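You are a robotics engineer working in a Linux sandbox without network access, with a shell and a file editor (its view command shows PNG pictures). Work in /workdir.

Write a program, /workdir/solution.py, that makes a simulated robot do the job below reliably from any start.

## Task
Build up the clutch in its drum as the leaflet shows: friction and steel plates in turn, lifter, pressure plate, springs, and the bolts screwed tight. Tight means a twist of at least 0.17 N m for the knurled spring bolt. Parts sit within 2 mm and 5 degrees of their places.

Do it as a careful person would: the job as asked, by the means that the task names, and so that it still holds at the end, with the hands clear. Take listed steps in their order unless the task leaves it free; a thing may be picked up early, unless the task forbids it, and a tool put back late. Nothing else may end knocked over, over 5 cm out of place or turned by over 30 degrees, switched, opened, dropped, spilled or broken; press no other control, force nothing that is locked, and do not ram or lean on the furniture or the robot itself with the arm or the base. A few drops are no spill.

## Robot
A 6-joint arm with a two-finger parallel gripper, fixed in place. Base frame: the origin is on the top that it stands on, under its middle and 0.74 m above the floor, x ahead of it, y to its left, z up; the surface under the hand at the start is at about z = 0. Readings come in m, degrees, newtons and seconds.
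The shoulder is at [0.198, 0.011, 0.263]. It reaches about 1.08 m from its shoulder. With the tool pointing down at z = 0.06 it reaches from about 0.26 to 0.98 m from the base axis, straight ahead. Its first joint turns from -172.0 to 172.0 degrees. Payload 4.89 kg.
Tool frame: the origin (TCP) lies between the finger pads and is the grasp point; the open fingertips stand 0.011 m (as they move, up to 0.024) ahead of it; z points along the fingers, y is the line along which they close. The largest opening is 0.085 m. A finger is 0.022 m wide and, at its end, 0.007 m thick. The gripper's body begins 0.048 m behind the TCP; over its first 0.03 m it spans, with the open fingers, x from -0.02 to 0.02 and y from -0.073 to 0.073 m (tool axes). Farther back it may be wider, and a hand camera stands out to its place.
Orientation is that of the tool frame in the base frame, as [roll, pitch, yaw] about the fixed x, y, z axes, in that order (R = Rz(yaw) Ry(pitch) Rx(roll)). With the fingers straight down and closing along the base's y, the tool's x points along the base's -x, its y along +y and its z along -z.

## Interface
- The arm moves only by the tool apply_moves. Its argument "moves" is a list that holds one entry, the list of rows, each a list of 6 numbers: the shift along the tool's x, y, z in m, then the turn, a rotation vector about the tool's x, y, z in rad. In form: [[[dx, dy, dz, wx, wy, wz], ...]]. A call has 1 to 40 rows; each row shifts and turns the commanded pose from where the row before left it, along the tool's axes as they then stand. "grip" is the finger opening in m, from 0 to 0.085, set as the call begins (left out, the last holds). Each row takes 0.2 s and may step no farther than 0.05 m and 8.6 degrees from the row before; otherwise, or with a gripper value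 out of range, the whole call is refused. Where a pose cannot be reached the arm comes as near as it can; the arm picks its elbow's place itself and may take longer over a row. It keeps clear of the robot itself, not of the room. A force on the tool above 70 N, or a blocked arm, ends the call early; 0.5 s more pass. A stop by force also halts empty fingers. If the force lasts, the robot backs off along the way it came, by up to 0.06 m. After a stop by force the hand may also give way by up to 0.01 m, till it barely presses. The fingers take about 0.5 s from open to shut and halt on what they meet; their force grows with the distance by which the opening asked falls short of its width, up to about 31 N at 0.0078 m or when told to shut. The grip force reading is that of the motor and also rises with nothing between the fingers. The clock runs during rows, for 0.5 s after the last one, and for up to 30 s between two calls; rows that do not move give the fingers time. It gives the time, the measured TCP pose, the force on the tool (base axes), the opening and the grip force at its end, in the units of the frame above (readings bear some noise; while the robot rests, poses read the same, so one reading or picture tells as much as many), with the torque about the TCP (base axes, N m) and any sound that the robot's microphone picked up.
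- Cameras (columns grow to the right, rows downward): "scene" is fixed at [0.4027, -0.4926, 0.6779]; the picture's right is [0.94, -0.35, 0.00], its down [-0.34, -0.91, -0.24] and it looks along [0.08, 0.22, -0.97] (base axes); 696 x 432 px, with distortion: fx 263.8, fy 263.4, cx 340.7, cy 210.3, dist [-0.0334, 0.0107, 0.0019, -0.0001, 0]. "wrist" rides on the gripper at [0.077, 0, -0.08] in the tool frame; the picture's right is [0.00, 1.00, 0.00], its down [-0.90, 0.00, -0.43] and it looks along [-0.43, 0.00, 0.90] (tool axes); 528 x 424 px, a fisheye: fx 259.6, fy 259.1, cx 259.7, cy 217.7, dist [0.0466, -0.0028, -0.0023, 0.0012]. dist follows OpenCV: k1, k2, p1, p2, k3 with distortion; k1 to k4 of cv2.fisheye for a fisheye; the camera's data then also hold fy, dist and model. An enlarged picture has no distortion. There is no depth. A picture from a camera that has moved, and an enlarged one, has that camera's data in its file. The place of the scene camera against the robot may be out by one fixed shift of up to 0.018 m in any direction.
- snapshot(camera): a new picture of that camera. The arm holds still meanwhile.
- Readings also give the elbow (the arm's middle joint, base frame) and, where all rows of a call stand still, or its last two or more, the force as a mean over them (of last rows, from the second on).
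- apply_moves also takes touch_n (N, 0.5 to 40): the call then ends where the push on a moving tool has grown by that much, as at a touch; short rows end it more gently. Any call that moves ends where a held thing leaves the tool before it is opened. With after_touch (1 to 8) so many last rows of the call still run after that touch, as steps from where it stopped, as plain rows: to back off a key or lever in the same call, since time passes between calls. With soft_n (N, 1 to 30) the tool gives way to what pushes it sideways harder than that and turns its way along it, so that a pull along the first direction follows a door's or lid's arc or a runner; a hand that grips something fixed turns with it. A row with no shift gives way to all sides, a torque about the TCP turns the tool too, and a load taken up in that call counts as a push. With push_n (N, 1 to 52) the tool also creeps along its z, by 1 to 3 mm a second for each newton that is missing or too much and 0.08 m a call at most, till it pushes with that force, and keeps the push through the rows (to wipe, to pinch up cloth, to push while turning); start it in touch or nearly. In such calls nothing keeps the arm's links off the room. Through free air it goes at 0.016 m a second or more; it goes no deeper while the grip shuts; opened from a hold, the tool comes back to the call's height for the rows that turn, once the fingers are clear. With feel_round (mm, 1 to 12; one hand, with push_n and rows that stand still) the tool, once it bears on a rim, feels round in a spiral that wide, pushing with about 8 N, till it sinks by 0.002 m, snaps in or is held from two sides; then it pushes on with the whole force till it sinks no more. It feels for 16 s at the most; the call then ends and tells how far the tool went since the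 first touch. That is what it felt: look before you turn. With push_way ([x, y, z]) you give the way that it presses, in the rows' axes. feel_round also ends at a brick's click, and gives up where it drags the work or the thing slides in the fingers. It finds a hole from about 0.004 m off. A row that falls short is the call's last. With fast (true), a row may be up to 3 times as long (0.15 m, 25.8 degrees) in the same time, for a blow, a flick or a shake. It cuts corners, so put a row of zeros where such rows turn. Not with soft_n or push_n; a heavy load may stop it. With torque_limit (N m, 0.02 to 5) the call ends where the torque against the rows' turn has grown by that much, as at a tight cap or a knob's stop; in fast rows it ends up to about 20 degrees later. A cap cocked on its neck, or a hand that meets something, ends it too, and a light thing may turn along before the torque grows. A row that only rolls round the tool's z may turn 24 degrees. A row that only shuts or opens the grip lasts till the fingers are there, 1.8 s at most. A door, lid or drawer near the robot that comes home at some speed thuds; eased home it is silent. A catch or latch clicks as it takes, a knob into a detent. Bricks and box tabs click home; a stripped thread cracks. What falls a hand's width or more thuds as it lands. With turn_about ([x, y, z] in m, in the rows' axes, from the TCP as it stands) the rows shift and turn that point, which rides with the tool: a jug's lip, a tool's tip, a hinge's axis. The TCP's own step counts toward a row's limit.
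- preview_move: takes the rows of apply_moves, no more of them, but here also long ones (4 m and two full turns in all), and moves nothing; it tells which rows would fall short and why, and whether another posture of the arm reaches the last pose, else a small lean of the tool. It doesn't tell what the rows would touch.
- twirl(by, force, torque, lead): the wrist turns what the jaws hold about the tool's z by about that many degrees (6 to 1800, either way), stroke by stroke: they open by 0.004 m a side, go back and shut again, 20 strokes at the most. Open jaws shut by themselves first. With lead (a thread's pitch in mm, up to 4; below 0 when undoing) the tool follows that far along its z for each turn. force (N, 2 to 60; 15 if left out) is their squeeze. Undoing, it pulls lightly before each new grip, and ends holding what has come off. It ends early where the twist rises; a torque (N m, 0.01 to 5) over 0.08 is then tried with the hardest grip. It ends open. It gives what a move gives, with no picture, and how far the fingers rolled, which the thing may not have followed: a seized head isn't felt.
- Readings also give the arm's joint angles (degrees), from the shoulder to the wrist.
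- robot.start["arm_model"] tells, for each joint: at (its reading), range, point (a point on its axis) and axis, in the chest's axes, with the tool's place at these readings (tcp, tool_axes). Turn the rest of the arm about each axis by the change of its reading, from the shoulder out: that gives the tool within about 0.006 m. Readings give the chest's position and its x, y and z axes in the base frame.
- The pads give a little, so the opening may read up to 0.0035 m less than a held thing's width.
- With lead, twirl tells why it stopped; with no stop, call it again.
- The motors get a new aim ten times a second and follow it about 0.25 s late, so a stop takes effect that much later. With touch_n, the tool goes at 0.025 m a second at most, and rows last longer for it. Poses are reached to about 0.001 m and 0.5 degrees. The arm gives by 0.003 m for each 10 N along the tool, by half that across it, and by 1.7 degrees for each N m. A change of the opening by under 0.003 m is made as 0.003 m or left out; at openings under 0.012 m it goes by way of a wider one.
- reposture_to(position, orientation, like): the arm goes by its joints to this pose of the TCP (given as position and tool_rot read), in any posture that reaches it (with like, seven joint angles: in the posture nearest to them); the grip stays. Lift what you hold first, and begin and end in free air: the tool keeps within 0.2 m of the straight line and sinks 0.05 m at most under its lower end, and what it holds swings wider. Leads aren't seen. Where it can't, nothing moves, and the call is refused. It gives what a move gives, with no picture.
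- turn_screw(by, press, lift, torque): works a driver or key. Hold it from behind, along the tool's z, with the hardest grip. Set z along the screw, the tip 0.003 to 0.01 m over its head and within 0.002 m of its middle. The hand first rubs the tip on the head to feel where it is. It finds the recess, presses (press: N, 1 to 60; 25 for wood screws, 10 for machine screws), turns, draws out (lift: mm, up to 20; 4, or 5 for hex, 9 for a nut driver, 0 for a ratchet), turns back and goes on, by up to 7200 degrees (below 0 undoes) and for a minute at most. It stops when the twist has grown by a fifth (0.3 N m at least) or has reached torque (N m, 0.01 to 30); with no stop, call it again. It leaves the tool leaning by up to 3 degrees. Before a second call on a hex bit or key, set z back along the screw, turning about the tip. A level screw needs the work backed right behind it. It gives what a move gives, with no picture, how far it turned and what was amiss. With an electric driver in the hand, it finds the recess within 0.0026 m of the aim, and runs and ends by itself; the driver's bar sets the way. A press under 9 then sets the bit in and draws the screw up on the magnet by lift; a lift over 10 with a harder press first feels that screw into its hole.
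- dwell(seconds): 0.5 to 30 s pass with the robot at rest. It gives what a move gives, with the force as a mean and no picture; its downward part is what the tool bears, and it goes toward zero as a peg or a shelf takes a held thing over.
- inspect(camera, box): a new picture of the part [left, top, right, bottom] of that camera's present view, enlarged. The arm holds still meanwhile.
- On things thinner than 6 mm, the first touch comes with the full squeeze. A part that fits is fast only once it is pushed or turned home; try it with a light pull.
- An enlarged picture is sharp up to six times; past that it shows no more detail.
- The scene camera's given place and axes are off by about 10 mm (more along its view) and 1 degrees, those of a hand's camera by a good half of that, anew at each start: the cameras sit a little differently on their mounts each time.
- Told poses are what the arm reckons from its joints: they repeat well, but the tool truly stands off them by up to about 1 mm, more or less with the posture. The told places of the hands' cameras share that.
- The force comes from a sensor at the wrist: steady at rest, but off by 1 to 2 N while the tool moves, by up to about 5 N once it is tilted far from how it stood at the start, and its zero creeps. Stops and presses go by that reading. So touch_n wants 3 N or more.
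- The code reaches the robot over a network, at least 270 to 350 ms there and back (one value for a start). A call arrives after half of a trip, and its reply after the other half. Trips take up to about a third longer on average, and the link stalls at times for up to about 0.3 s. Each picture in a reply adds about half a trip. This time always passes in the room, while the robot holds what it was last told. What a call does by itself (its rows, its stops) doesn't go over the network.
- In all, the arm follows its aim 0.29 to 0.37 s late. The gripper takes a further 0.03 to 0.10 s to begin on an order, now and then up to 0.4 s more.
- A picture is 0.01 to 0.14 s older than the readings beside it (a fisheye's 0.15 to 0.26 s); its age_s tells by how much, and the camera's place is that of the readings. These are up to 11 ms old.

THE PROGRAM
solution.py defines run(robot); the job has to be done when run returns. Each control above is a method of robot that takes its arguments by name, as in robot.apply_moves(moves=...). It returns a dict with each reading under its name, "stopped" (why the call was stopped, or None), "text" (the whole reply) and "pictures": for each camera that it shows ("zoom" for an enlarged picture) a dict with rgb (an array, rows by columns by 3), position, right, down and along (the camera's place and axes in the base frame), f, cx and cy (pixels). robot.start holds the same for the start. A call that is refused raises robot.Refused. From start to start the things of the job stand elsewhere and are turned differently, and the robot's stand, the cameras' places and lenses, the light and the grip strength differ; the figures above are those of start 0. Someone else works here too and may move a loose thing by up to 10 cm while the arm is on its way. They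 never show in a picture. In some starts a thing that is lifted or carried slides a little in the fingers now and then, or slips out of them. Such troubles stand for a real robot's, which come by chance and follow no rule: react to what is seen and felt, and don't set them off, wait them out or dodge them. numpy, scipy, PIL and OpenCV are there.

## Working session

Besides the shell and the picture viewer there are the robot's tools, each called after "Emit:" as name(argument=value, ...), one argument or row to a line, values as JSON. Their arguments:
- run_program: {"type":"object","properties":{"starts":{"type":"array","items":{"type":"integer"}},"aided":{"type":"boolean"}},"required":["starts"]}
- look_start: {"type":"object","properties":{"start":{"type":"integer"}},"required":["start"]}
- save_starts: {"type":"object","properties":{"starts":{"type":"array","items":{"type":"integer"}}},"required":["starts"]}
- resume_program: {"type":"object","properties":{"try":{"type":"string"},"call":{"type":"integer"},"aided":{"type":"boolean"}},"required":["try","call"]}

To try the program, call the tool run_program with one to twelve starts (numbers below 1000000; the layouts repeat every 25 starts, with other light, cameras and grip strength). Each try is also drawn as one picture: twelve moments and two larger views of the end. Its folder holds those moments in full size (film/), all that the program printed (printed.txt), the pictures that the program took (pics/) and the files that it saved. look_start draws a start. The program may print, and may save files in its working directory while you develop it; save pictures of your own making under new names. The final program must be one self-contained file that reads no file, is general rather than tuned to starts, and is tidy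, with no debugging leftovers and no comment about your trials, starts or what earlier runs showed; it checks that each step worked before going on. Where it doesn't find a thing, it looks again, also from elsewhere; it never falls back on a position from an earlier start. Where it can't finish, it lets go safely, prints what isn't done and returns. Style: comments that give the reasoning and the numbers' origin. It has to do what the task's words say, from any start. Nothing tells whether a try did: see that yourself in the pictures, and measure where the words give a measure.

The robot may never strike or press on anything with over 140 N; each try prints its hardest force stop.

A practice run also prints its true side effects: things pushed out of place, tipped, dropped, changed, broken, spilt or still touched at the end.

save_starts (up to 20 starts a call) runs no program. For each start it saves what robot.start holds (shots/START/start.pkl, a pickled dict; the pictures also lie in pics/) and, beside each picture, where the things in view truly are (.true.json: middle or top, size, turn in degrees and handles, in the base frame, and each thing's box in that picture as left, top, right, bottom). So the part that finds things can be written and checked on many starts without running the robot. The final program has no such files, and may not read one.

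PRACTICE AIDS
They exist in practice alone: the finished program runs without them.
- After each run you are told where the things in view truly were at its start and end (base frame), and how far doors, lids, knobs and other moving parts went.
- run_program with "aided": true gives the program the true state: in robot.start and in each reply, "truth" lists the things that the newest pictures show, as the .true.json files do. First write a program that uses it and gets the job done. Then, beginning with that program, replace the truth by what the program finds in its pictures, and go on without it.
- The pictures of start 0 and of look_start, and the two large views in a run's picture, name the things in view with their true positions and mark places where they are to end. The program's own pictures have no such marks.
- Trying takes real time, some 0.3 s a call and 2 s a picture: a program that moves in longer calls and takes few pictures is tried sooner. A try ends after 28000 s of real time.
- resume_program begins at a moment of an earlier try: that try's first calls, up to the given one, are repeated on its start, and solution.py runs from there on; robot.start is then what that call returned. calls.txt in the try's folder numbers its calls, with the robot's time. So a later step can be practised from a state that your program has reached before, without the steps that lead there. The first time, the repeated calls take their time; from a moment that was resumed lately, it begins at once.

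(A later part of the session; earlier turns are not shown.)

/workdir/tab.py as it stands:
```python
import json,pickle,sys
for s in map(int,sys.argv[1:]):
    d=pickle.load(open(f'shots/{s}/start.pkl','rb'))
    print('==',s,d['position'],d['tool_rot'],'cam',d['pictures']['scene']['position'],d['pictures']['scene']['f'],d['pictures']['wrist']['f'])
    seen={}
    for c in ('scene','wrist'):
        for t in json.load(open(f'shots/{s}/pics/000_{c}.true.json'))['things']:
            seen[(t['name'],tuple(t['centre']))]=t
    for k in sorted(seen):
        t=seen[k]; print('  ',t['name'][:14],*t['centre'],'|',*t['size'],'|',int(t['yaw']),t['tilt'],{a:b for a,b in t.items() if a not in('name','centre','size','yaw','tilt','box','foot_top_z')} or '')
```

View /workdir/pics/m1.png

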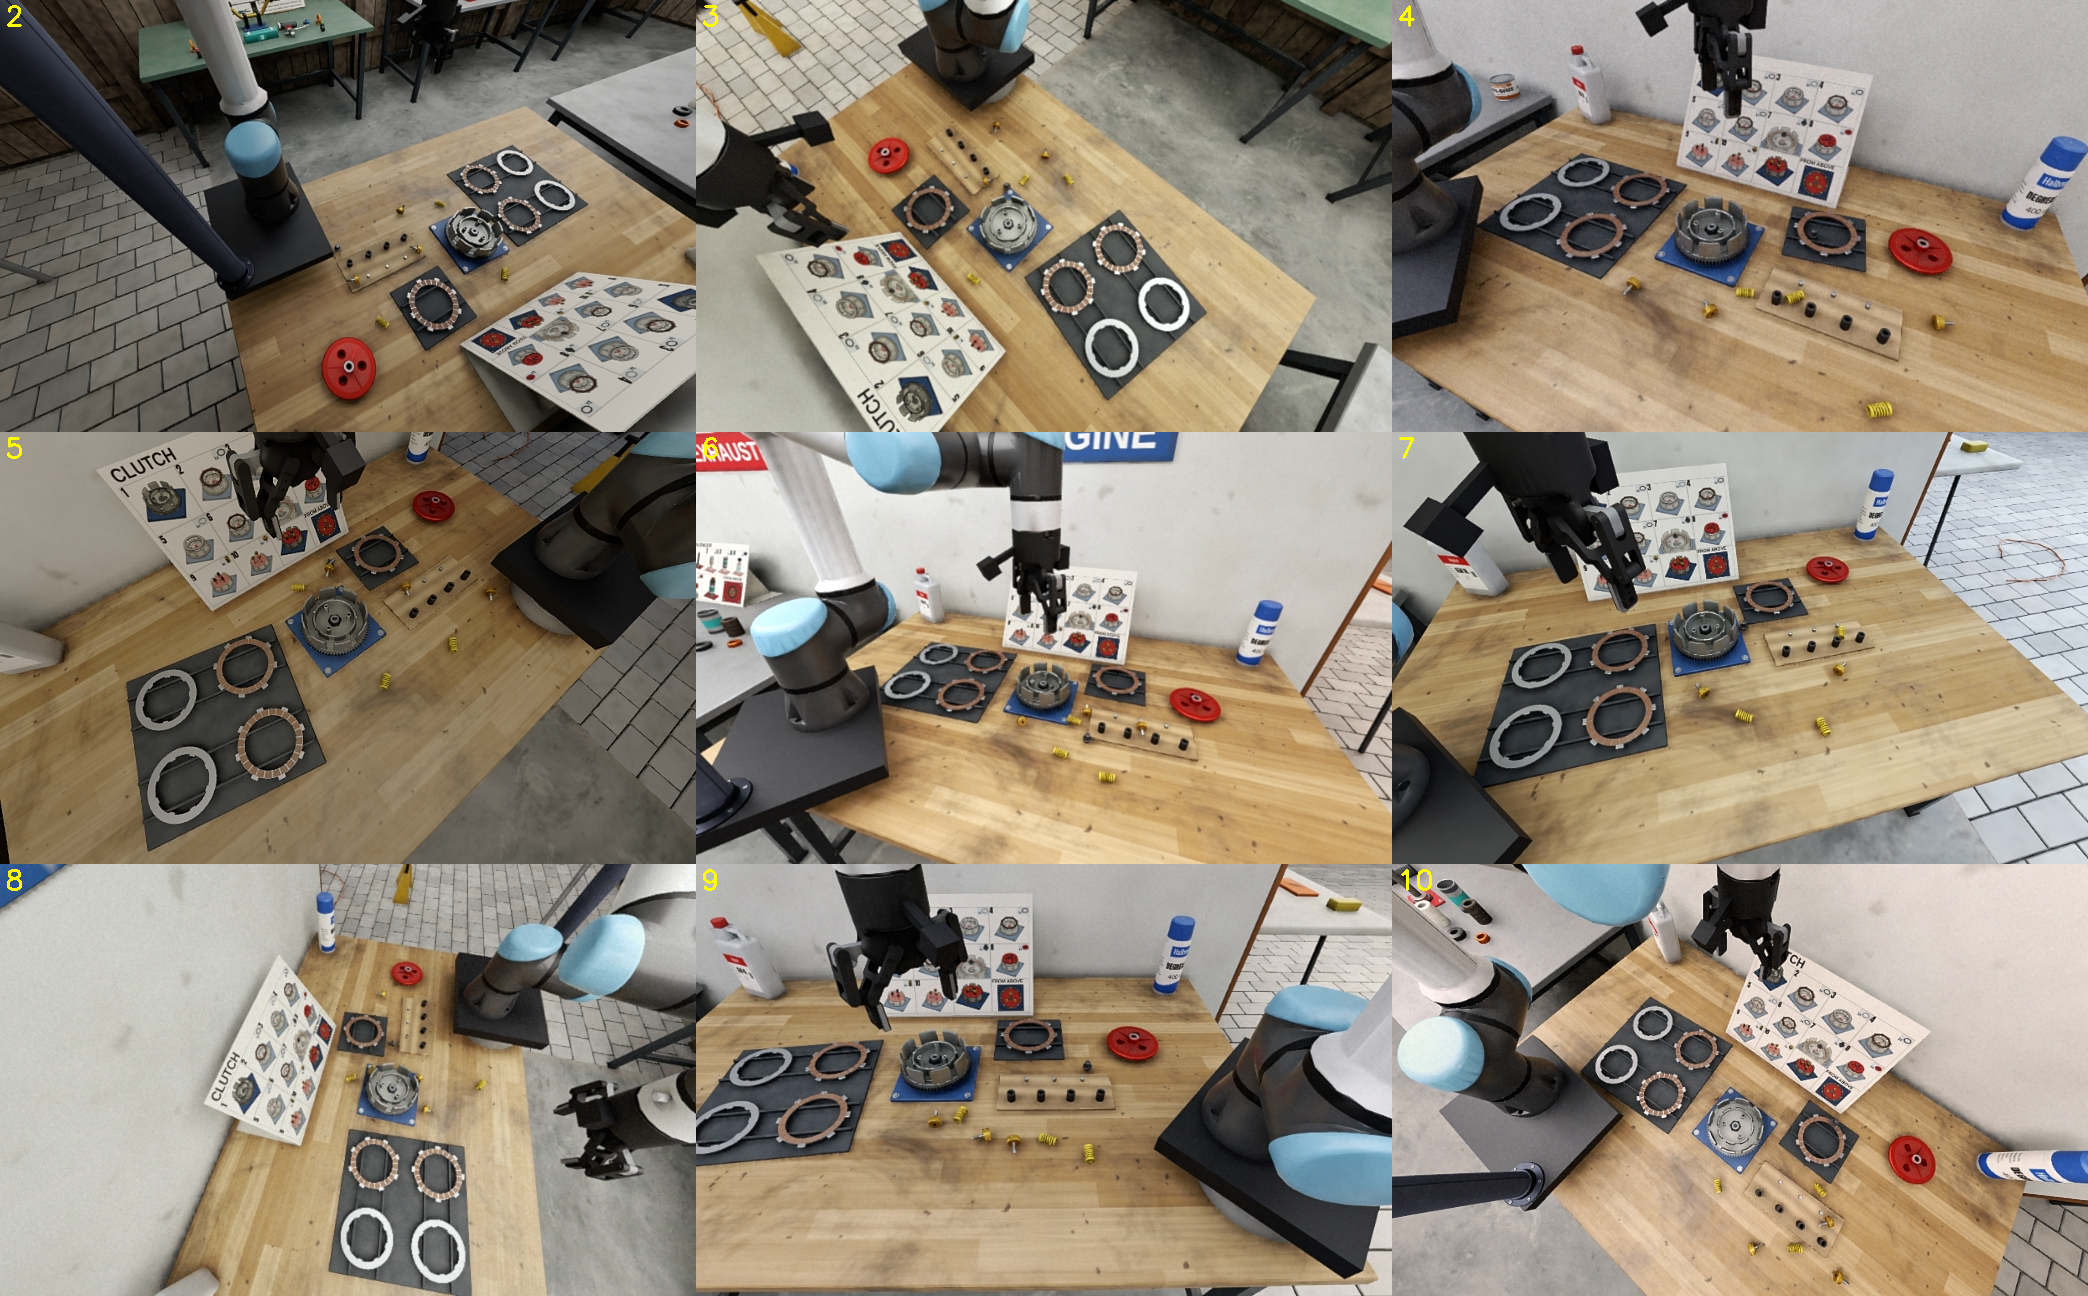

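View /workdir/pics/m2.png

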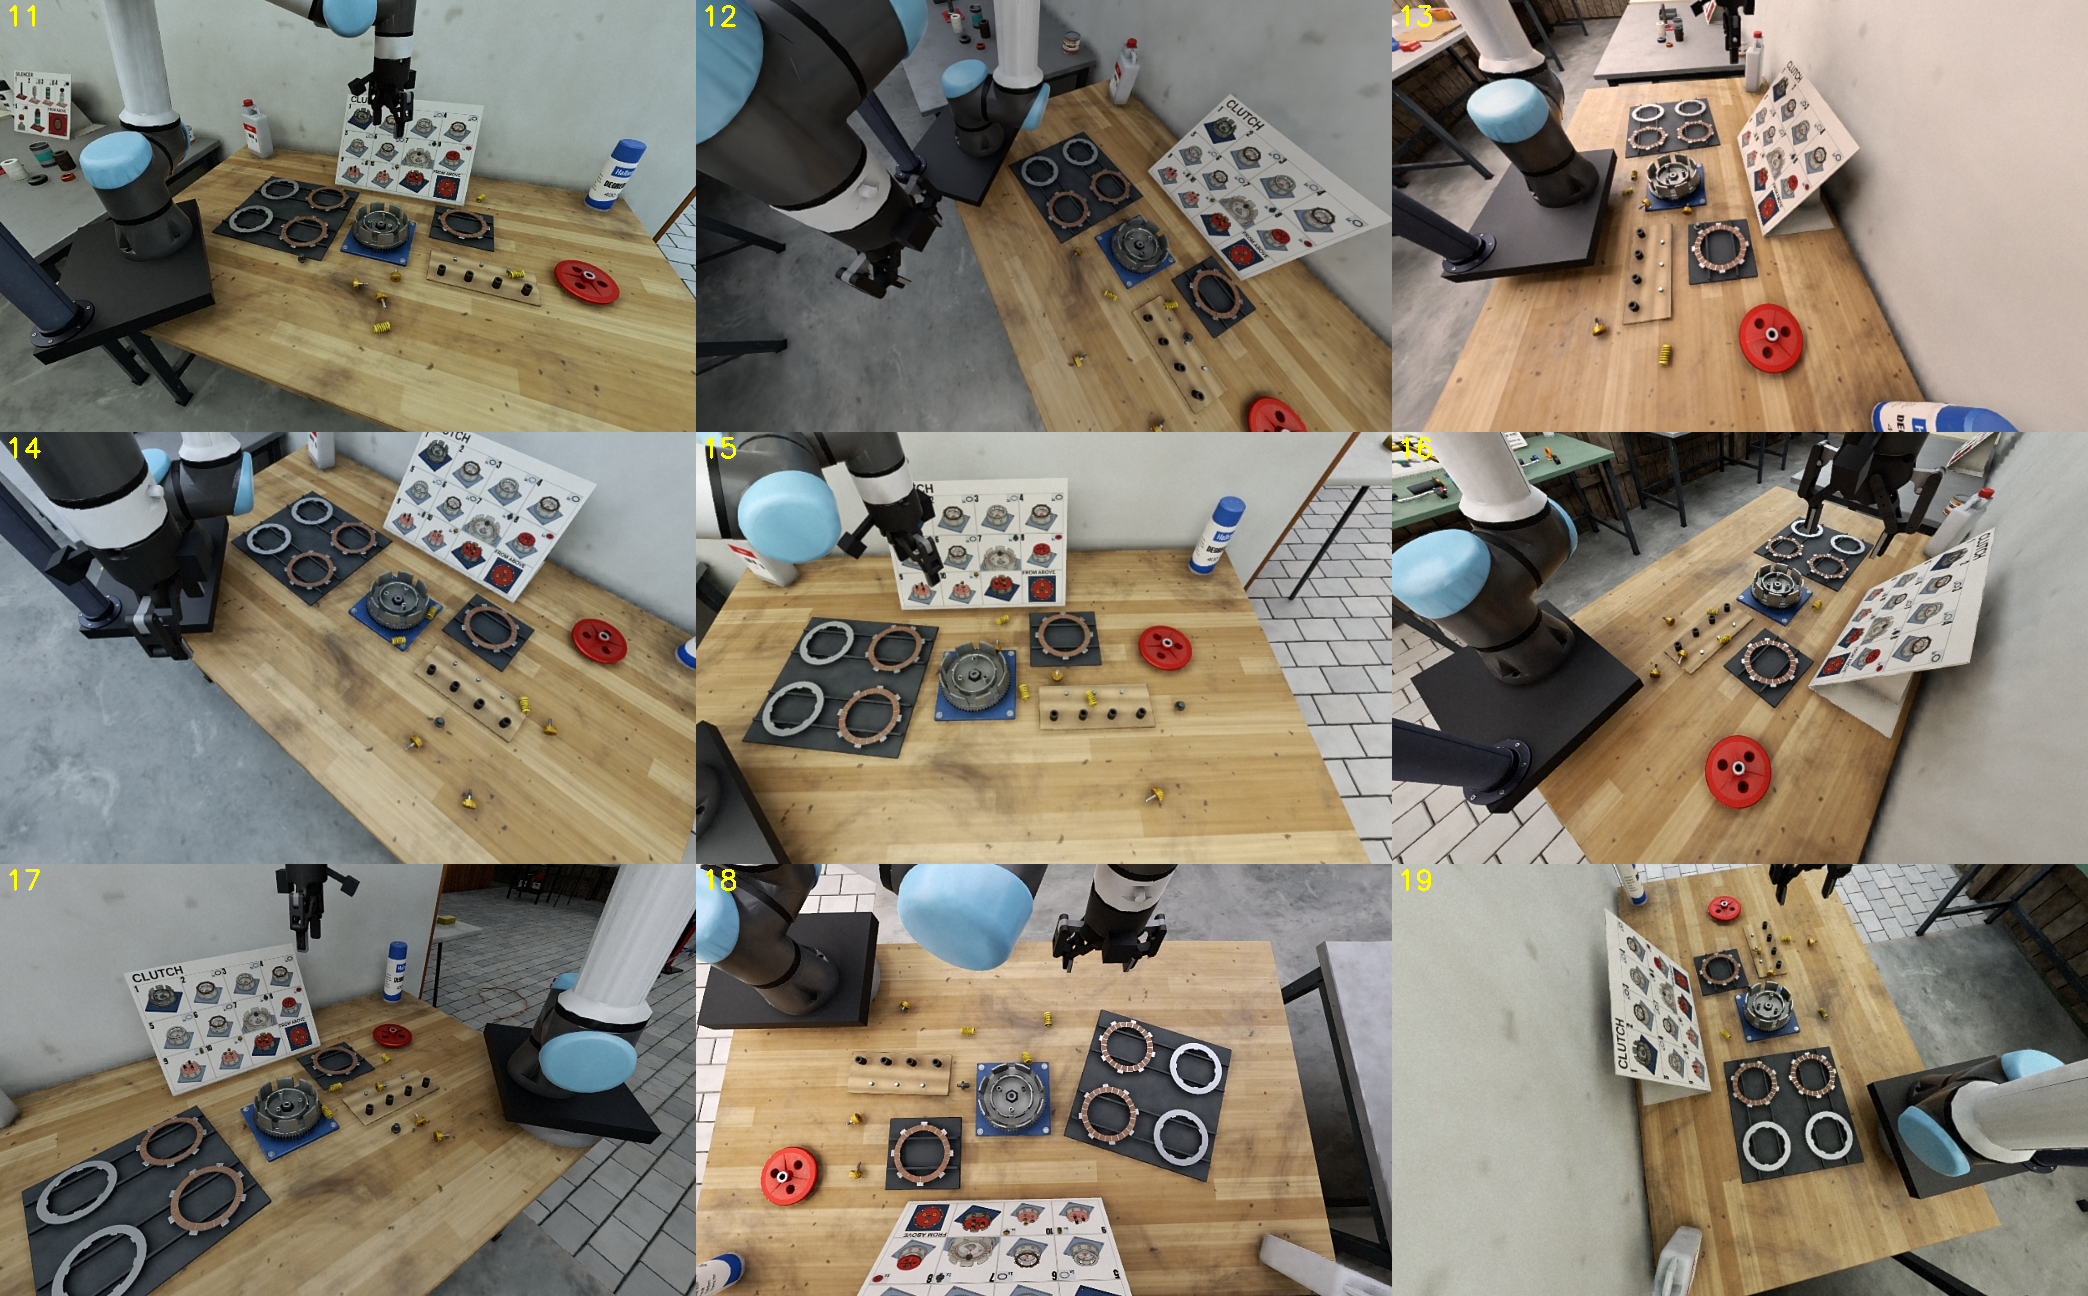

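```bash
cd /workdir; python3 tab.py 9 7 12 13
```

```text
== 9 [0.4196, 0.3287, 0.3089] [-180.0, -0.1, 180.0] cam [0.0664 0.4829 0.5269] 345.8 259.6
   clutch lifter 0.38 0.002 0.014 | 0.021 0.021 0.027 | 118 0 
   clutch spring 0.238 0.174 0.008 | 0.017 0.016 0.03 | -135 90 
   clutch spring 0.312 0.203 0.008 | 0.017 0.016 0.03 | 111 90 
   clutch spring 0.473 0.281 0.008 | 0.017 0.016 0.03 | -152 90 
   friction plate 0.551 0.015 0.016 | 0.137 0.137 0.004 | -91 0 
   friction plate 0.665 0.488 0.016 | 0.137 0.137 0.004 | -129 0 
   friction plate 0.796 0.383 0.016 | 0.137 0.137 0.004 | -107 0 
   knurled spring 0.345 0.257 0.012 | 0.024 0.024 0.033 | 140 90 
   knurled spring 0.403 0.286 0.012 | 0.024 0.024 0.033 | 63 90 
   knurled spring 0.499 0.321 0.012 | 0.024 0.024 0.033 | -40 90 
   pressure plate 0.355 -0.139 0.016 | 0.123 0.123 0.032 | -159 0 
   small parts st 0.385 0.103 0.015 | 0.24 0.1 0.03 | -135 0 
   steel plate 0.772 0.621 0.015 | 0.124 0.124 0.002 | -118 0 
   steel plate 0.903 0.516 0.015 | 0.124 0.124 0.002 | -96 0 
== 7 [0.3764, -0.2232, 0.346] [180.0, 0.1, -179.9] cam [ 0.2385 -0.4881  0.5253] 304.6 259.6
   clutch lifter 0.689 -0.224 0.014 | 0.021 0.021 0.027 | 44 0 
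   clutch spring 0.485 -0.346 0.008 | 0.017 0.016 0.03 | -173 90 
   clutch spring 0.543 -0.481 0.008 | 0.017 0.016 0.03 | -42 90 
   clutch spring 0.785 -0.431 0.016 | 0.017 0.016 0.03 | 108 90 
   friction plate 0.359 -0.144 0.016 | 0.137 0.137 0.004 | -44 0 
   friction plate 0.476 -0.023 0.016 | 0.137 0.137 0.004 | -22 0 
   friction plate 0.818 -0.224 0.016 | 0.137 0.137 0.004 | -1 0 
   knurled spring 0.489 -0.241 0.012 | 0.024 0.024 0.033 | -15 90 
   knurled spring 0.637 -0.09 0.022 | 0.024 0.024 0.033 | -100 90 
   knurled spring 0.692 -0.465 0.012 | 0.024 0.024 0.033 | -11 90 
   pressure plate 1.018 -0.312 0.016 | 0.123 0.123 0.032 | 94 0 
   ribbed drip ma 0.357 -0.024 0.007 | 0.335 0.325 0.014 | -44 0 
   steel plate 0.237 -0.025 0.015 | 0.124 0.124 0.002 | -33 0 
   steel plate 0.355 0.095 0.015 | 0.124 0.124 0.002 | -11 0 
== 12 [0.2119, -0.4261, 0.3502] [180.0, 0.0, 180.0] cam [ 0.395  -0.4859  0.6805] 245.1 259.6
   clutch lifter 0.763 -0.36 0.022 | 0.021 0.021 0.027 | -3 0 
   clutch spring 0.565 -0.32 0.008 | 0.017 0.016 0.03 | -103 90 
   clutch spring 0.718 -0.296 0.016 | 0.017 0.016 0.03 | 121 90 
   clutch spring 0.796 -0.595 0.008 | 0.017 0.016 0.03 | 177 90 
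   friction plate 0.39 -0.108 0.016 | 0.137 0.137 0.004 | -41 0 
   friction plate 0.499 0.019 0.016 | 0.137 0.137 0.004 | -19 0 
   friction plate 0.834 -0.227 0.016 | 0.137 0.137 0.004 | -1 0 
   knurled spring 0.45 -0.241 0.012 | 0.024 0.024 0.033 | -114 90 
   knurled spring 0.525 -0.487 0.012 | 0.024 0.024 0.033 | 43 90 
   knurled spring 0.72 -0.557 0.012 | 0.024 0.024 0.033 | 62 90 
   pressure plate 0.963 -0.486 0.016 | 0.123 0.123 0.032 | 115 0 
   steel plate 0.261 0.002 0.015 | 0.124 0.124 0.002 | -30 0 
   steel plate 0.37 0.13 0.015 | 0.124 0.124 0.002 | -8 0 
== 13 [0.506, 0.2444, 0.2878] [180.0, -0.1, -180.0] cam [ 0.4031 -0.4796  0.5242] 245.1 259.6
   clutch lifter 0.368 -0.116 0.02 | 0.021 0.021 0.027 | -107 0 
   clutch spring 0.17 0.044 0.008 | 0.017 0.016 0.03 | 107 90 
   clutch spring 0.182 0.111 0.008 | 0.017 0.016 0.03 | 2 90 
   clutch spring 0.289 -0.39 0.008 | 0.017 0.016 0.03 | -14 90 
   friction plate 0.213 0.293 0.016 | 0.137 0.137 0.004 | -86 0 
   friction plate 0.381 0.305 0.016 | 0.137 0.137 0.004 | -64 0 
   friction plate 0.418 -0.178 0.016 | 0.137 0.137 0.004 | -47 0 
   knurled spring 0.154 -0.321 0.012 | 0.024 0.024 0.033 | 112 90 
   knurled spring 0.226 -0.026 0.022 | 0.024 0.024 0.033 | -135 90 
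   knurled spring 0.342 -0.046 0.012 | 0.024 0.024 0.033 | -98 92 
   leaflet 0.624 0.05 0.133 | 0.42 0.193 0.265 | -90 0 
   pressure plate 0.492 -0.388 0.016 | 0.123 0.123 0.032 | -85 0 
   ribbed drip ma 0.291 0.384 0.007 | 0.335 0.325 0.014 | -86 0 
   steel plate 0.202 0.463 0.015 | 0.124 0.124 0.002 | -75 0 
   steel plate 0.369 0.474 0.015 | 0.124 0.124 0.002 | -53 0 
```

```bash
cd /workdir; mkdir -p dev; cat > dev/base0.py <<'E'
import numpy as np, cv2, pickle, json
from scipy.spatial.transform import Rotation as Rot
def Rof(r): return Rot.from_euler('xyz',r['tool_rot'],degrees=True).as_matrix()
def Rz(a): return Rot.from_euler('z',a,degrees=True).as_matrix()
def Ry(a): return Rot.from_euler('y',a,degrees=True).as_matrix()
def Rx(a): return Rot.from_euler('x',a,degrees=True).as_matrix()
DOWN=np.diag([-1.,1,-1])
class Arm:
    def __init__(s,robot):
        s.rb=robot; s.r=robot.start; s.sync()
    def sync(s):
        s.p=np.array(s.r['position'],float); s.R=Rof(s.r)
    def rows(s,p,R,step=0.04,ang=8):
        rv=Rot.from_matrix(s.R.T@R).as_rotvec()
        n=max(1,int(np.ceil(max(np.linalg.norm(p-s.p)/step,np.degrees(np.linalg.norm(rv))/ang))))
        out=[];Rc=s.R
        for i in range(n):
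            out.append([float(x) for x in list(Rc.T@(p-s.p)/n)+list(rv/n)]); Rc=Rc@Rot.from_rotvec(rv/n).as_matrix()
        return out
    def go(s,p,R=None,step=0.04,ang=8,**k):
        p=np.array(p,float); R=s.R if R is None else R
        rows=s.rows(p,R,step,ang)
        for i in range(0,len(rows),40):
            s.r=s.rb.apply_moves(moves=[rows[i:i+40]],**k)
            if s.r['stopped']:
                print('STOP',s.r['stopped']); s.sync(); return s.r
        s.p=p; s.R=R
        return s.r
    def look(s,target,dist,yaw,tilt):
        # camera looks at the target from dist; tilt 0 = straight down
        R=Rz(yaw)@DOWN@Ry(25.5-tilt)
        along=R@np.array([-0.43,0,0.9027])
        c=np.array(target)-dist*along
        return s.go(c-R@np.array([0.077,0,-0.08]),R)
E
cat dev/base0.py - > solution.py <<'E'
def run(robot):
    a=Arm(robot)
    print([t for t in robot.start['truth']])
    r=a.go([0.3,0.4,0.35]); print(r['text']); print(r.keys())
    r=robot.inspect(camera='scene',box=[320,50,500,250]); print(r['text']); print({k:(v if k!='rgb' else v.shape) for k,v in r['pictures']['zoom'].items()})
    r=a.look([0.62,0.05,0.133],0.36,0,55)
    r=robot.snapshot(camera='wrist'); print(r['text'])
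    for b in ([100,100,270,230],[250,100,420,230],[100,200,270,330],[250,200,420,330]):
        r=robot.inspect(camera='wrist',box=b); print({k:(v if k!='rgb' else v.shape) for k,v in r['pictures']['zoom'].items()})
    r=a.look([0.30,0.04,0.04],0.22,0,0); print(r['text'])
    r=robot.snapshot(camera='wrist'); print(r['truth'])
    r=robot.inspect(camera='wrist',box=[140,98,380,338]); print({k:(v if k!='rgb' else v.shape) for k,v in r['pictures']['zoom'].items()})
    r=a.look([0.30,0.04,0.04],0.22,90,40); print(r['text'])
    r=robot.inspect(camera='wrist',box=[140,98,380,338])
E
```

```text
(no output)
```

Emit:
run_program(
  starts=[13],
  aided=true,
)

```text
start 13: the program ran to its end; ended at 16 s after 13 calls; force stops 0; side effects: none; picture: runs/004_start13/film.png
truly, at the start (base frame, m): friction plate middle [0.213, 0.293, 0.016], turned -86.0 degrees; steel plate middle [0.202, 0.463, 0.015], turned -75.0 degrees; friction plate middle [0.381, 0.305, 0.016], turned -64.0 degrees; steel plate middle [0.369, 0.474, 0.015], turned -53.0 degrees; friction plate middle [0.418, -0.178, 0.016], turned -47.0 degrees; clutch lifter middle [0.368, -0.116, 0.02], turned -107.0 degrees; pressure plate middle [0.492, -0.388, 0.016], turned -85.0 degrees; clutch spring middle [0.17, 0.044, 0.008], turned 107.0 degrees; clutch spring middle [0.182, 0.111, 0.008], turned 2.0 degrees; clutch spring middle [0.289, -0.39, 0.008], turned -14.0 degrees; knurled spring bolt middle [0.342, -0.046, 0.012], turned -98.0 degrees; knurled spring bolt middle [0.226, -0.026, 0.022], turned -135.0 degrees; knurled spring bolt middle [0.154, -0.321, 0.012], turned 112.0 degrees; leaflet middle [0.624, 0.05, 0.133], turned -90.0 degrees; ribbed drip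 mat middle [0.291, 0.384, 0.007], turned -86.0 degrees
truly, at the end (base frame, m): friction plate middle [0.213, 0.293, 0.016], turned -86.0 degrees; steel plate middle [0.202, 0.463, 0.015], turned -75.0 degrees; friction plate middle [0.381, 0.305, 0.016], turned -64.0 degrees; steel plate middle [0.369, 0.474, 0.015], turned -53.0 degrees; friction plate middle [0.418, -0.178, 0.016], turned -47.0 degrees; clutch lifter middle [0.368, -0.116, 0.02], turned -107.0 degrees; pressure plate middle [0.492, -0.388, 0.016], turned -85.0 degrees; clutch spring middle [0.17, 0.044, 0.008], turned 107.0 degrees; clutch spring middle [0.182, 0.111, 0.008], turned 2.0 degrees; clutch spring middle [0.289, -0.39, 0.008], turned -14.0 degrees; knurled spring bolt middle [0.342, -0.046, 0.012], turned -98.0 degrees; knurled spring bolt middle [0.226, -0.026, 0.022], turned -135.0 degrees; knurled spring bolt middle [0.154, -0.321, 0.012], turned 112.0 degrees; small parts stand middle [0.25, -0.205, 0.015], turned -90.0 degrees; ribbed drip mat middle [0.418, -0.178, 0.007], turned -91.0 degrees; leaflet middle [0.624, 0.05, 0.133], turned -90.0 degrees
'yaw': -53.0, 'tilt': 0, 'foot_top_z': [0.014, 0.016]}, {'name': 'friction plate', 'centre': [0.418, -0.178, 0.016], 'size': [0.137, 0.137, 0.004], 'yaw': -47.0, 'tilt': 0, 'foot_top_z': [0.014, 0.018]}, {'name': 'clutch lifter', 'centre': [0.368, -0.116, 0.02], 'size': [0.021, 0.021, 0.027], 'yaw': -107.0, 'tilt': 0, 'foot_top_z': [0.006, 0.033]}, {'name': 'pressure plate', 'centre': [0.492, -0.388, 0.016], 'size': [0.123, 0.123, 0.032], 'yaw': -85.0, 'tilt': 0, 'foot_top_z': [0.0, 0.033]}, {'name': 'clutch spring', 'centre': [0.17, 0.044, 0.008], 'size': [0.017, 0.016, 0.03], 'yaw': 107.0, 'tilt': 90, 'foot_top_z': [0.0, 0.016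]}, {'name': 'clutch spring', 'centre': [0.182, 0.111, 0.008], 'size': [0.017, 0.016, 0.03], 'yaw': 2.0, 'tilt': 90, 'foot_top_z': [-0.002, 0.019]}, {'name': 'clutch spring', 'centre': [0.289, -0.39, 0.008], 'size': [0.017, 0.016, 0.03], 'yaw': -14.0, 'tilt': 90, 'foot_top_z': [0.0, 0.016]}, {'name': 'knurled spring bolt', 'centre': [0.342, -0.046, 0.012], 'size': [0.024, 0.024, 0.033], 'yaw': -98.0, 'tilt': 92, 'foot_top_z': [0.0, 0.025]}, {'name': 'knurled spring bolt', 'centre': [0.226, -0.026, 0.022], 'size': [0.024, 0.024, 0.033], 'yaw': -135.0, 'tilt': 90, 'foot_top_z': [0.01, 0.034]}, {'name': 'knurled spring bolt', 'centre': [0.154, -0.321, 0.012], 'size': [0.024, 0.024, 0.033], 'yaw': 112.0, 'tilt': 90, 'foot_top_z': [0.0, 0.024]}, {'name': 'ribbed drip mat', 'centre': [0.418, -0.178, 0.007], 'size': [0.165, 0.157, 0.014], 'yaw': -91.0, 'tilt': 0, 'foot_top_z': [0.0, 0.014]}, {'name': 'leaflet', 'centre': [0.624, 0.05, 0.133], 'size': [0.42, 0.193, 0.265], 'yaw': -90.0, 'tilt': 0, 'foot_top_z': [0.0, 0.265]}, {'name': 'small parts stand', 'centre': [0.25, -0.205, 0.015], 'size': [0.24, 0.1, 0.03], 'yaw': -90.0, 'tilt': 0, 'foot_top_z': [0.0, 0.03]}]
{'position': array([0.2997, 0.0394, 0.2592]), 'right': array([0.    , 1.    , 0.0041]), 'down': array([ 1.    , -0.    ,  0.0042]), 'along': array([ 0.0042,  0.0041, -1.    ]), 'f': 498.3, 'cx': 263.0, 'cy': 263.1, 'age_s': 0.153, 'rgb': (528, 528, 3)}
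t: 15.3
position: [0.3002, -0.0064, 0.1501]
tool_rot: [-179.8, 14.4, -89.9]
contact_force: [-0.8, -0.4, 0.1]
ft_torque: [0.04, -0.11, 0.01]
finger_gap: 0.0853
finger_force: 0.1
joint angles: [-48.2, -28.9, 0.0, 155.2, 115.6, 80.3, -139.2]
elbow: [-0.0719, 0.1578, 0.6348]
joints allow a turn about the tool's z of: [310.0, -30.0]
chest position: [-0.0001, -0.0, 0.2631]
chest axes: [[1.0, 0.0, 0.0], [0.0, 1.0, 0.0], [0.0, 0.0, 1.0]]
```

```bash
cd /workdir; ls -R runs/004_start13; cut -c1-300 runs/004_start13/printed.txt | head -60; cat runs/004_start13/calls.txt | cut -c1-200
```

```text
runs/004_start13:
calls.txt
film
film.png
pics
printed.txt
solution.py

runs/004_start13/film:
00_0s.png
01_0s.png
02_6s.png
03_6s.png
04_6s.png
05_6s.png
06_11s.png
07_11s.png
08_11s.png
09_11s.png
10_16s.png
11_16s.png

runs/004_start13/pics:
000_scene.json
000_scene.png
000_wrist.json
000_wrist.png
002_zoom.json
002_zoom.png
005_wrist.json
005_wrist.png
006_zoom.json
006_zoom.png
007_zoom.json
007_zoom.png
008_zoom.json
008_zoom.png
009_zoom.json
009_zoom.png
012_wrist.json
012_wrist.png
013_zoom.json
013_zoom.png
015_zoom.json
015_zoom.png
[{'name': 'friction plate', 'centre': [0.213, 0.293, 0.016], 'size': [0.137, 0.137, 0.004], 'yaw': -86.0, 'tilt': 0, 'foot_top_z': [0.014, 0.018]}, {'name': 'steel plate', 'centre': [0.202, 0.463, 0.015], 'size': [0.124, 0.124, 0.002], 'yaw': -75.0, 'tilt': 0, 'foot_top_z': [0.014, 0.016]}, {'name':
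t: 2.2
position: [0.2994, 0.3993, 0.3495]
tool_rot: [-179.9, 0.1, 180.0]
contact_force: [-0.2, -0.2, 0.1]
ft_torque: [0.02, -0.02, 0.01]
finger_gap: 0.0853
finger_force: 0.1
joint angles: [42.4, -4.6, 0.0, 108.7, 104.0, 90.2, 42.4]
elbow: [0.03, -0.0181, 0.6871]
joints allow a turn about the tool's z of: [130.0, -210.0]
chest position: [-0.0001, -0.0, 0.2631]
chest axes: [[1.0, 0.0001, 0.0], [-0.0001, 1.0, 0.0], [0.0, 0.0, 1.0]]
dict_keys(['stopped', 'text', 't', 'position', 'tool_rot', 'contact_force', 'ft_torque', 'finger_gap', 'finger_force', 'joint angles', 'elbow', "joints allow a turn about the tool's z of", 'chest position', 'chest axes', 'truth', 'pictures'])
2.12 times; it has an f, cx and cy of its own
{'position': array([ 0.4031, -0.4796,  0.5242]), 'right': array([ 0.9885, -0.1509,  0.    ]), 'down': array([-0.1178, -0.7719, -0.6247]), 'along': array([ 0.0943,  0.6175, -0.7809]), 'f': 519.0, 'cx': 197.3, 'cy': 349.3, 'age_s': 0.123, 'rgb': (434, 696, 3)}
taken
{'position': array([0.3256, 0.0494, 0.3387]), 'right': array([-6.e-04,  1.e+00, -7.e-04]), 'down': array([0.5716, 0.001 , 0.8205]), 'along': array([ 8.205e-01,  1.000e-04, -5.716e-01]), 'f': 671.9, 'cx': 499.6, 'cy': 430.3, 'age_s': 0.165, 'rgb': (528, 528, 3)}
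{'position': array([0.3256, 0.0494, 0.3387]), 'right': array([-6.e-04,  1.e+00, -7.e-04]), 'down': array([0.5717, 0.001 , 0.8205]), 'along': array([ 8.205e-01,  1.000e-04, -5.717e-01]), 'f': 671.1, 'cx': 26.4, 'cy': 430.2, 'age_s': 0.164, 'rgb': (528, 528, 3)}
{'position': array([0.3256, 0.0494, 0.3387]), 'right': array([-6.e-04,  1.e+00, -7.e-04]), 'down': array([0.5716, 0.001 , 0.8205]), 'along': array([ 8.205e-01,  1.000e-04, -5.716e-01]), 'f': 676.5, 'cx': 499.4, 'cy': 113.8, 'age_s': 0.165, 'rgb': (528, 528, 3)}
{'position': array([0.3256, 0.0494, 0.3387]), 'right': array([-6.e-04,  1.e+00, -6.e-04]), 'down': array([0.5716, 0.0009, 0.8205]), 'along': array([ 8.205e-01,  1.000e-04, -5.717e-01]), 'f': 675.6, 'cx': 26.6, 'cy': 113.8, 'age_s': 0.163, 'rgb': (528, 528, 3)}
t: 10.7
position: [0.3353, 0.0394, 0.1542]
tool_rot: [179.8, -25.4, -179.9]
contact_force: [-0.5, -1.0, 0.9]
ft_torque: [0.13, -0.15, -0.04]
finger_gap: 0.0853
finger_force: 0.1
joint angles: [-14.7, -2.1, 0.0, 136.2, 109.4, 96.1, -13.4]
elbow: [0.0471, 0.0111, 0.6881]
joints allow a turn about the tool's z of: [180.0, -160.0]
chest position: [-0.0001, -0.0, 0.2631]
chest axes: [[1.0, 0.0, 0.0], [0.0, 1.0, 0.0], [0.0, 0.0, 1.0]]
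[{'name': 'friction plate', 'centre': [0.213, 0.293, 0.016], 'size': [0.137, 0.137, 0.004], 'yaw': -86.0, 'tilt': 0, 'foot_top_z': [0.014, 0.018]}, {'name': 'steel plate', 'centre': [0.202, 0.463, 0.015], 'size': [0.124, 0.124, 0.002], 'yaw': -75.0, 'tilt': 0, 'foot_top_z': [0.014, 0.016]}, {'name':
{'position': array([0.2997, 0.0394, 0.2592]), 'right': array([0.    , 1.    , 0.0041]), 'down': array([ 1.    , -0.    ,  0.0042]), 'along': array([ 0.0042,  0.0041, -1.    ]), 'f': 498.3, 'cx': 263.0, 'cy': 263.1, 'age_s': 0.153, 'rgb': (528, 528, 3)}
t: 15.3
position: [0.3002, -0.0064, 0.1501]
tool_rot: [-179.8, 14.4, -89.9]
contact_force: [-0.8, -0.4, 0.1]
ft_torque: [0.04, -0.11, 0.01]
finger_gap: 0.0853
finger_force: 0.1
joint angles: [-48.2, -28.9, 0.0, 155.2, 115.6, 80.3, -139.2]
elbow: [-0.0719, 0.1578, 0.6348]
joints allow a turn about the tool's z of: [310.0, -30.0]
chest position: [-0.0001, -0.0, 0.2631]
chest axes: [[1.0, 0.0, 0.0], [0.0, 1.0, 0.0], [0.0, 0.0, 1.0]]
1 2.2 s apply_moves
2 2.6 s inspect
3 5.7 s apply_moves
4 6.1 s snapshot
5 6.6 s inspect
6 7.2 s inspect
7 7.7 s inspect
8 8.2 s inspect
9 10.7 s apply_moves
10 11.1 s snapshot
11 11.6 s inspect
12 15.3 s apply_moves
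13 15.7 s inspect
```

View /workdir/runs/004_start13/film.png

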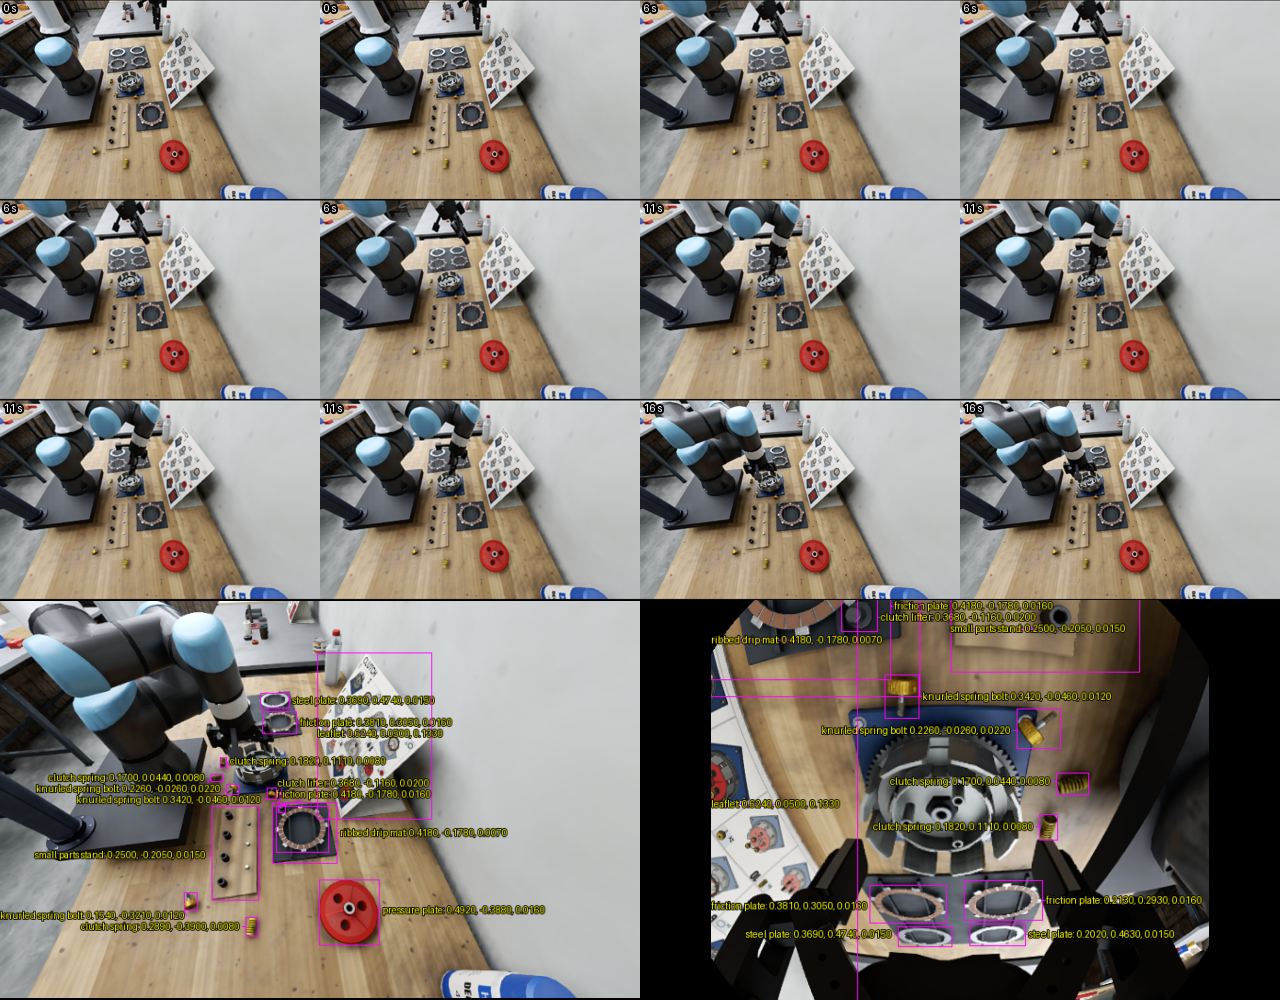

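```bash
cd /workdir; cat > grid.py <<'E'
import sys,cv2,numpy as np,os
out=sys.argv[1]; n=int(sys.argv[2]); W=int(os.environ.get('W',0))
ims=[cv2.imread(f) for f in sys.argv[3:]]
if W: ims=[cv2.resize(i,(W,int(i.shape[0]*W/i.shape[1])),interpolation=cv2.INTER_AREA if W<i.shape[1] else cv2.INTER_CUBIC) for i in ims]
h=max(i.shape[0] for i in ims); w=max(i.shape[1] for i in ims)
o=np.zeros((h*((len(ims)+n-1)//n),w*n,3),np.uint8)
for k,i in enumerate(ims):
    cv2.putText(i,os.path.basename(sys.argv[3+k])[:-4],(3,14),0,0.45,(0,255,255),1)
    o[k//n*h:k//n*h+i.shape[0],k%n*w:k%n*w+i.shape[1]]=i
cv2.imwrite(out,o)
E
python3 grid.py pics/g.png 3 runs/004_start13/pics/0{06,07,13,08,09,15}_zoom.png
```

```text
(no output)
```

View /workdir/pics/g.png

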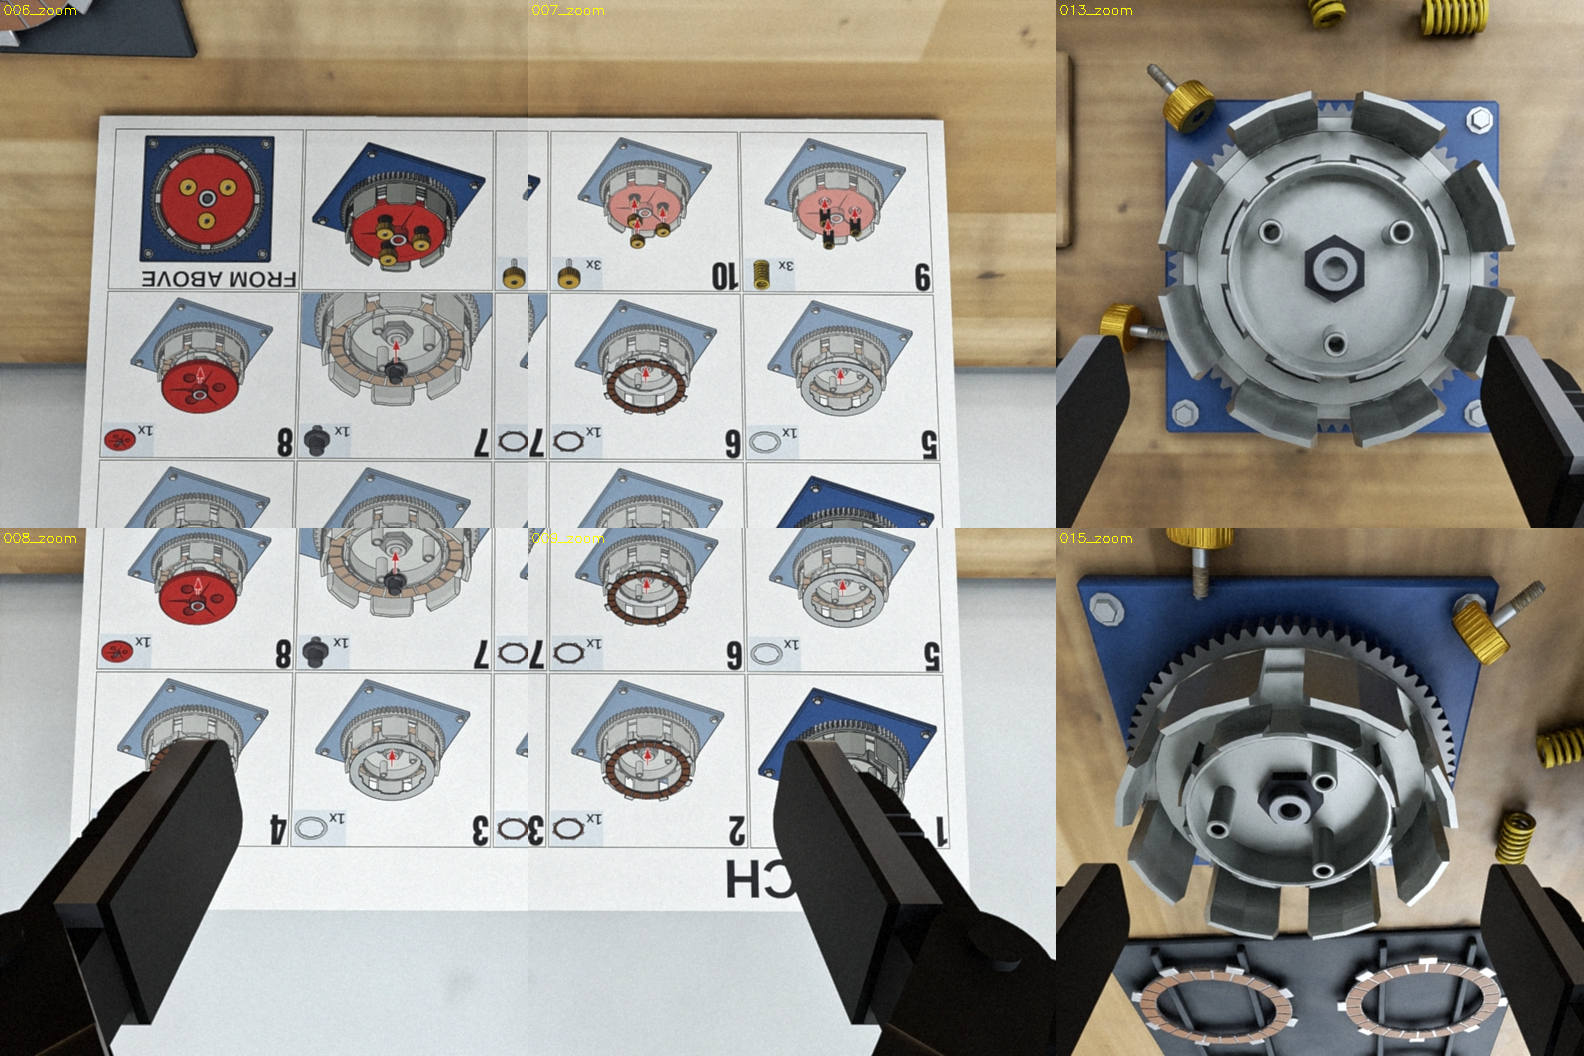

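```bash
cd /workdir; cat > dev/px.py <<'E'
import pickle,sys,cv2,numpy as np
def ray(p,uv):
    uv=np.array(uv,float).reshape(-1,1,2)
    K=np.array([[p['f'],0,p['cx']],[0,p.get('fy',p['f']),p['cy']],[0,0,1]])
    if p.get('model')=='fisheye': n=cv2.fisheye.undistortPoints(uv,K,np.array(p['dist']))
    else: n=cv2.undistortPoints(uv,K,np.array(p.get('dist',[0,0,0,0.])))
    n=n.reshape(-1,2)
    return n[:,:1]*p['right']+n[:,1:]*p['down']+p['along']
def hit(p,uv,z):
    d=ray(p,uv); return p['position']+d*((z-p['position'][2])/d[:,2:])
if __name__=='__main__':
    p=pickle.load(open(f'shots/{sys.argv[1]}/start.pkl','rb'))['pictures']['scene']
    a=list(map(float,sys.argv[2:]))
    for i in range(0,len(a),3): print(hit(p,a[i:i+2],a[i+2]).round(3))
E
python3 dev/px.py 9 240 193 0.045
cat dev/base0.py - > solution.py <<'E'
def run(robot):
    a=Arm(robot); L=[]
    def shot(tag,h):
        r=robot.inspect(camera='wrist',box=[260-h,218-h,260+h,218+h]); p=r['pictures']['zoom']; p['tag']=tag; p['read']={k:v for k,v in a.r.items() if k not in('pictures','truth')}; L.append(p)
    D=[0.578,0.25,0.04]
    for yaw in (0,-90,90,170):
        a.look(D,0.25,yaw,0 if yaw in(0,170) else 20); shot('cal',170)
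    for yaw,tilt in ((170,30),(90,0),(30,0),(30,35),(-60,35)):
        a.look(D,0.19,yaw,tilt); shot('drum',125); shot('drumz',70)
    a.look([0.578,0.25,0.04],0.25,30,68); shot('side',100); shot('sidez',50)
    a.go(a.p+[0,0,0.15])
    for tag,t in (('fr',[0.665,0.488,0.018]),('st',[0.772,0.621,0.016])):
        a.look(t,0.2,45,20 if tag=='fr' else 40); shot(tag,110)
    a.go(a.p+[-0.1,-0.1,0.05])
    a.look([0.403,0.286,0.012],0.2,0,0); shot('bolt',40)
    a.look([0.312,0.203,0.008],0.17,0,0); shot('spring',40)
    a.look([0.385,0.103,0.01],0.25,0,0); shot('stand',130)
    a.look([0.385,0.103,0.01],0.25,-30,45); shot('stand',130); shot('standz',50)
    a.look([0.38,0.002,0.014],0.2,-30,0); shot('lifter',40)
    a.look([0.38,0.002,0.014],0.2,-90,55); shot('lifter',40)
    a.look([0.355,-0.139,0.016],0.2,-90,0); shot('pp',100)
    a.look([0.355,-0.139,0.016],0.2,-90,55); shot('pp',100); shot('ppz',45)
    a.look([0.355,-0.139,0.016],0.2,-150,30); shot('pp',100)
    pickle.dump(L,open('L.pkl','wb'))
E
```

```text
[[0.596 0.235 0.045]]
```

```bash
cd /workdir; sed -i 's/0.578,0.25,/0.594,0.24,/' solution.py
```

```text
(no output)
```

Emit:
run_program(
  starts=[9],
)

```text
start 9: the program ran to its end; ended at 77 s after 52 calls; force stops 0; side effects: none; picture: runs/005_start9/film.png
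truly, at the start (base frame, m): friction plate middle [0.665, 0.488, 0.016], turned -129.0 degrees; steel plate middle [0.772, 0.621, 0.015], turned -118.0 degrees; friction plate middle [0.796, 0.383, 0.016], turned -107.0 degrees; steel plate middle [0.903, 0.516, 0.015], turned -96.0 degrees; friction plate middle [0.551, 0.015, 0.016], turned -91.0 degrees; clutch lifter middle [0.38, 0.002, 0.014], turned 118.0 degrees; pressure plate middle [0.355, -0.139, 0.016], turned -159.0 degrees; clutch spring middle [0.473, 0.281, 0.008], turned -152.0 degrees; clutch spring middle [0.312, 0.203, 0.008], turned 111.0 degrees; clutch spring middle [0.238, 0.174, 0.008], turned -135.0 degrees; knurled spring bolt middle [0.403, 0.286, 0.012], turned 63.0 degrees; knurled spring bolt middle [0.345, 0.257, 0.012], turned 140.0 degrees; knurled spring bolt middle [0.499, 0.321, 0.012], turned -40.0 degrees; small parts stand middle [0.385, 0.103, 0.015], turned -135.0 degrees
truly, at the end (base frame, m): friction plate middle [0.665, 0.488, 0.016], turned -129.0 degrees; steel plate middle [0.772, 0.621, 0.015], turned -118.0 degrees; friction plate middle [0.796, 0.383, 0.016], turned -107.0 degrees; steel plate middle [0.903, 0.516, 0.015], turned -96.0 degrees; friction plate middle [0.551, 0.015, 0.016], turned -91.0 degrees; clutch lifter middle [0.38, 0.002, 0.014], turned 118.0 degrees; pressure plate middle [0.355, -0.139, 0.016], turned -159.0 degrees; clutch spring middle [0.473, 0.281, 0.008], turned -152.0 degrees; clutch spring middle [0.312, 0.203, 0.008], turned 111.0 degrees; clutch spring middle [0.238, 0.174, 0.008], turned -135.0 degrees; knurled spring bolt middle [0.403, 0.286, 0.012], turned 63.0 degrees; knurled spring bolt middle [0.345, 0.257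, 0.012], turned 140.0 degrees; knurled spring bolt middle [0.499, 0.321, 0.012], turned -40.0 degrees; ribbed drip mat middle [0.551, 0.015, 0.007], turned -135.0 degrees; small parts stand middle [0.385, 0.103, 0.015], turned -135.0 degrees; spray can middle [0.431, -0.431, 0.105], turned -111.0 degrees
```

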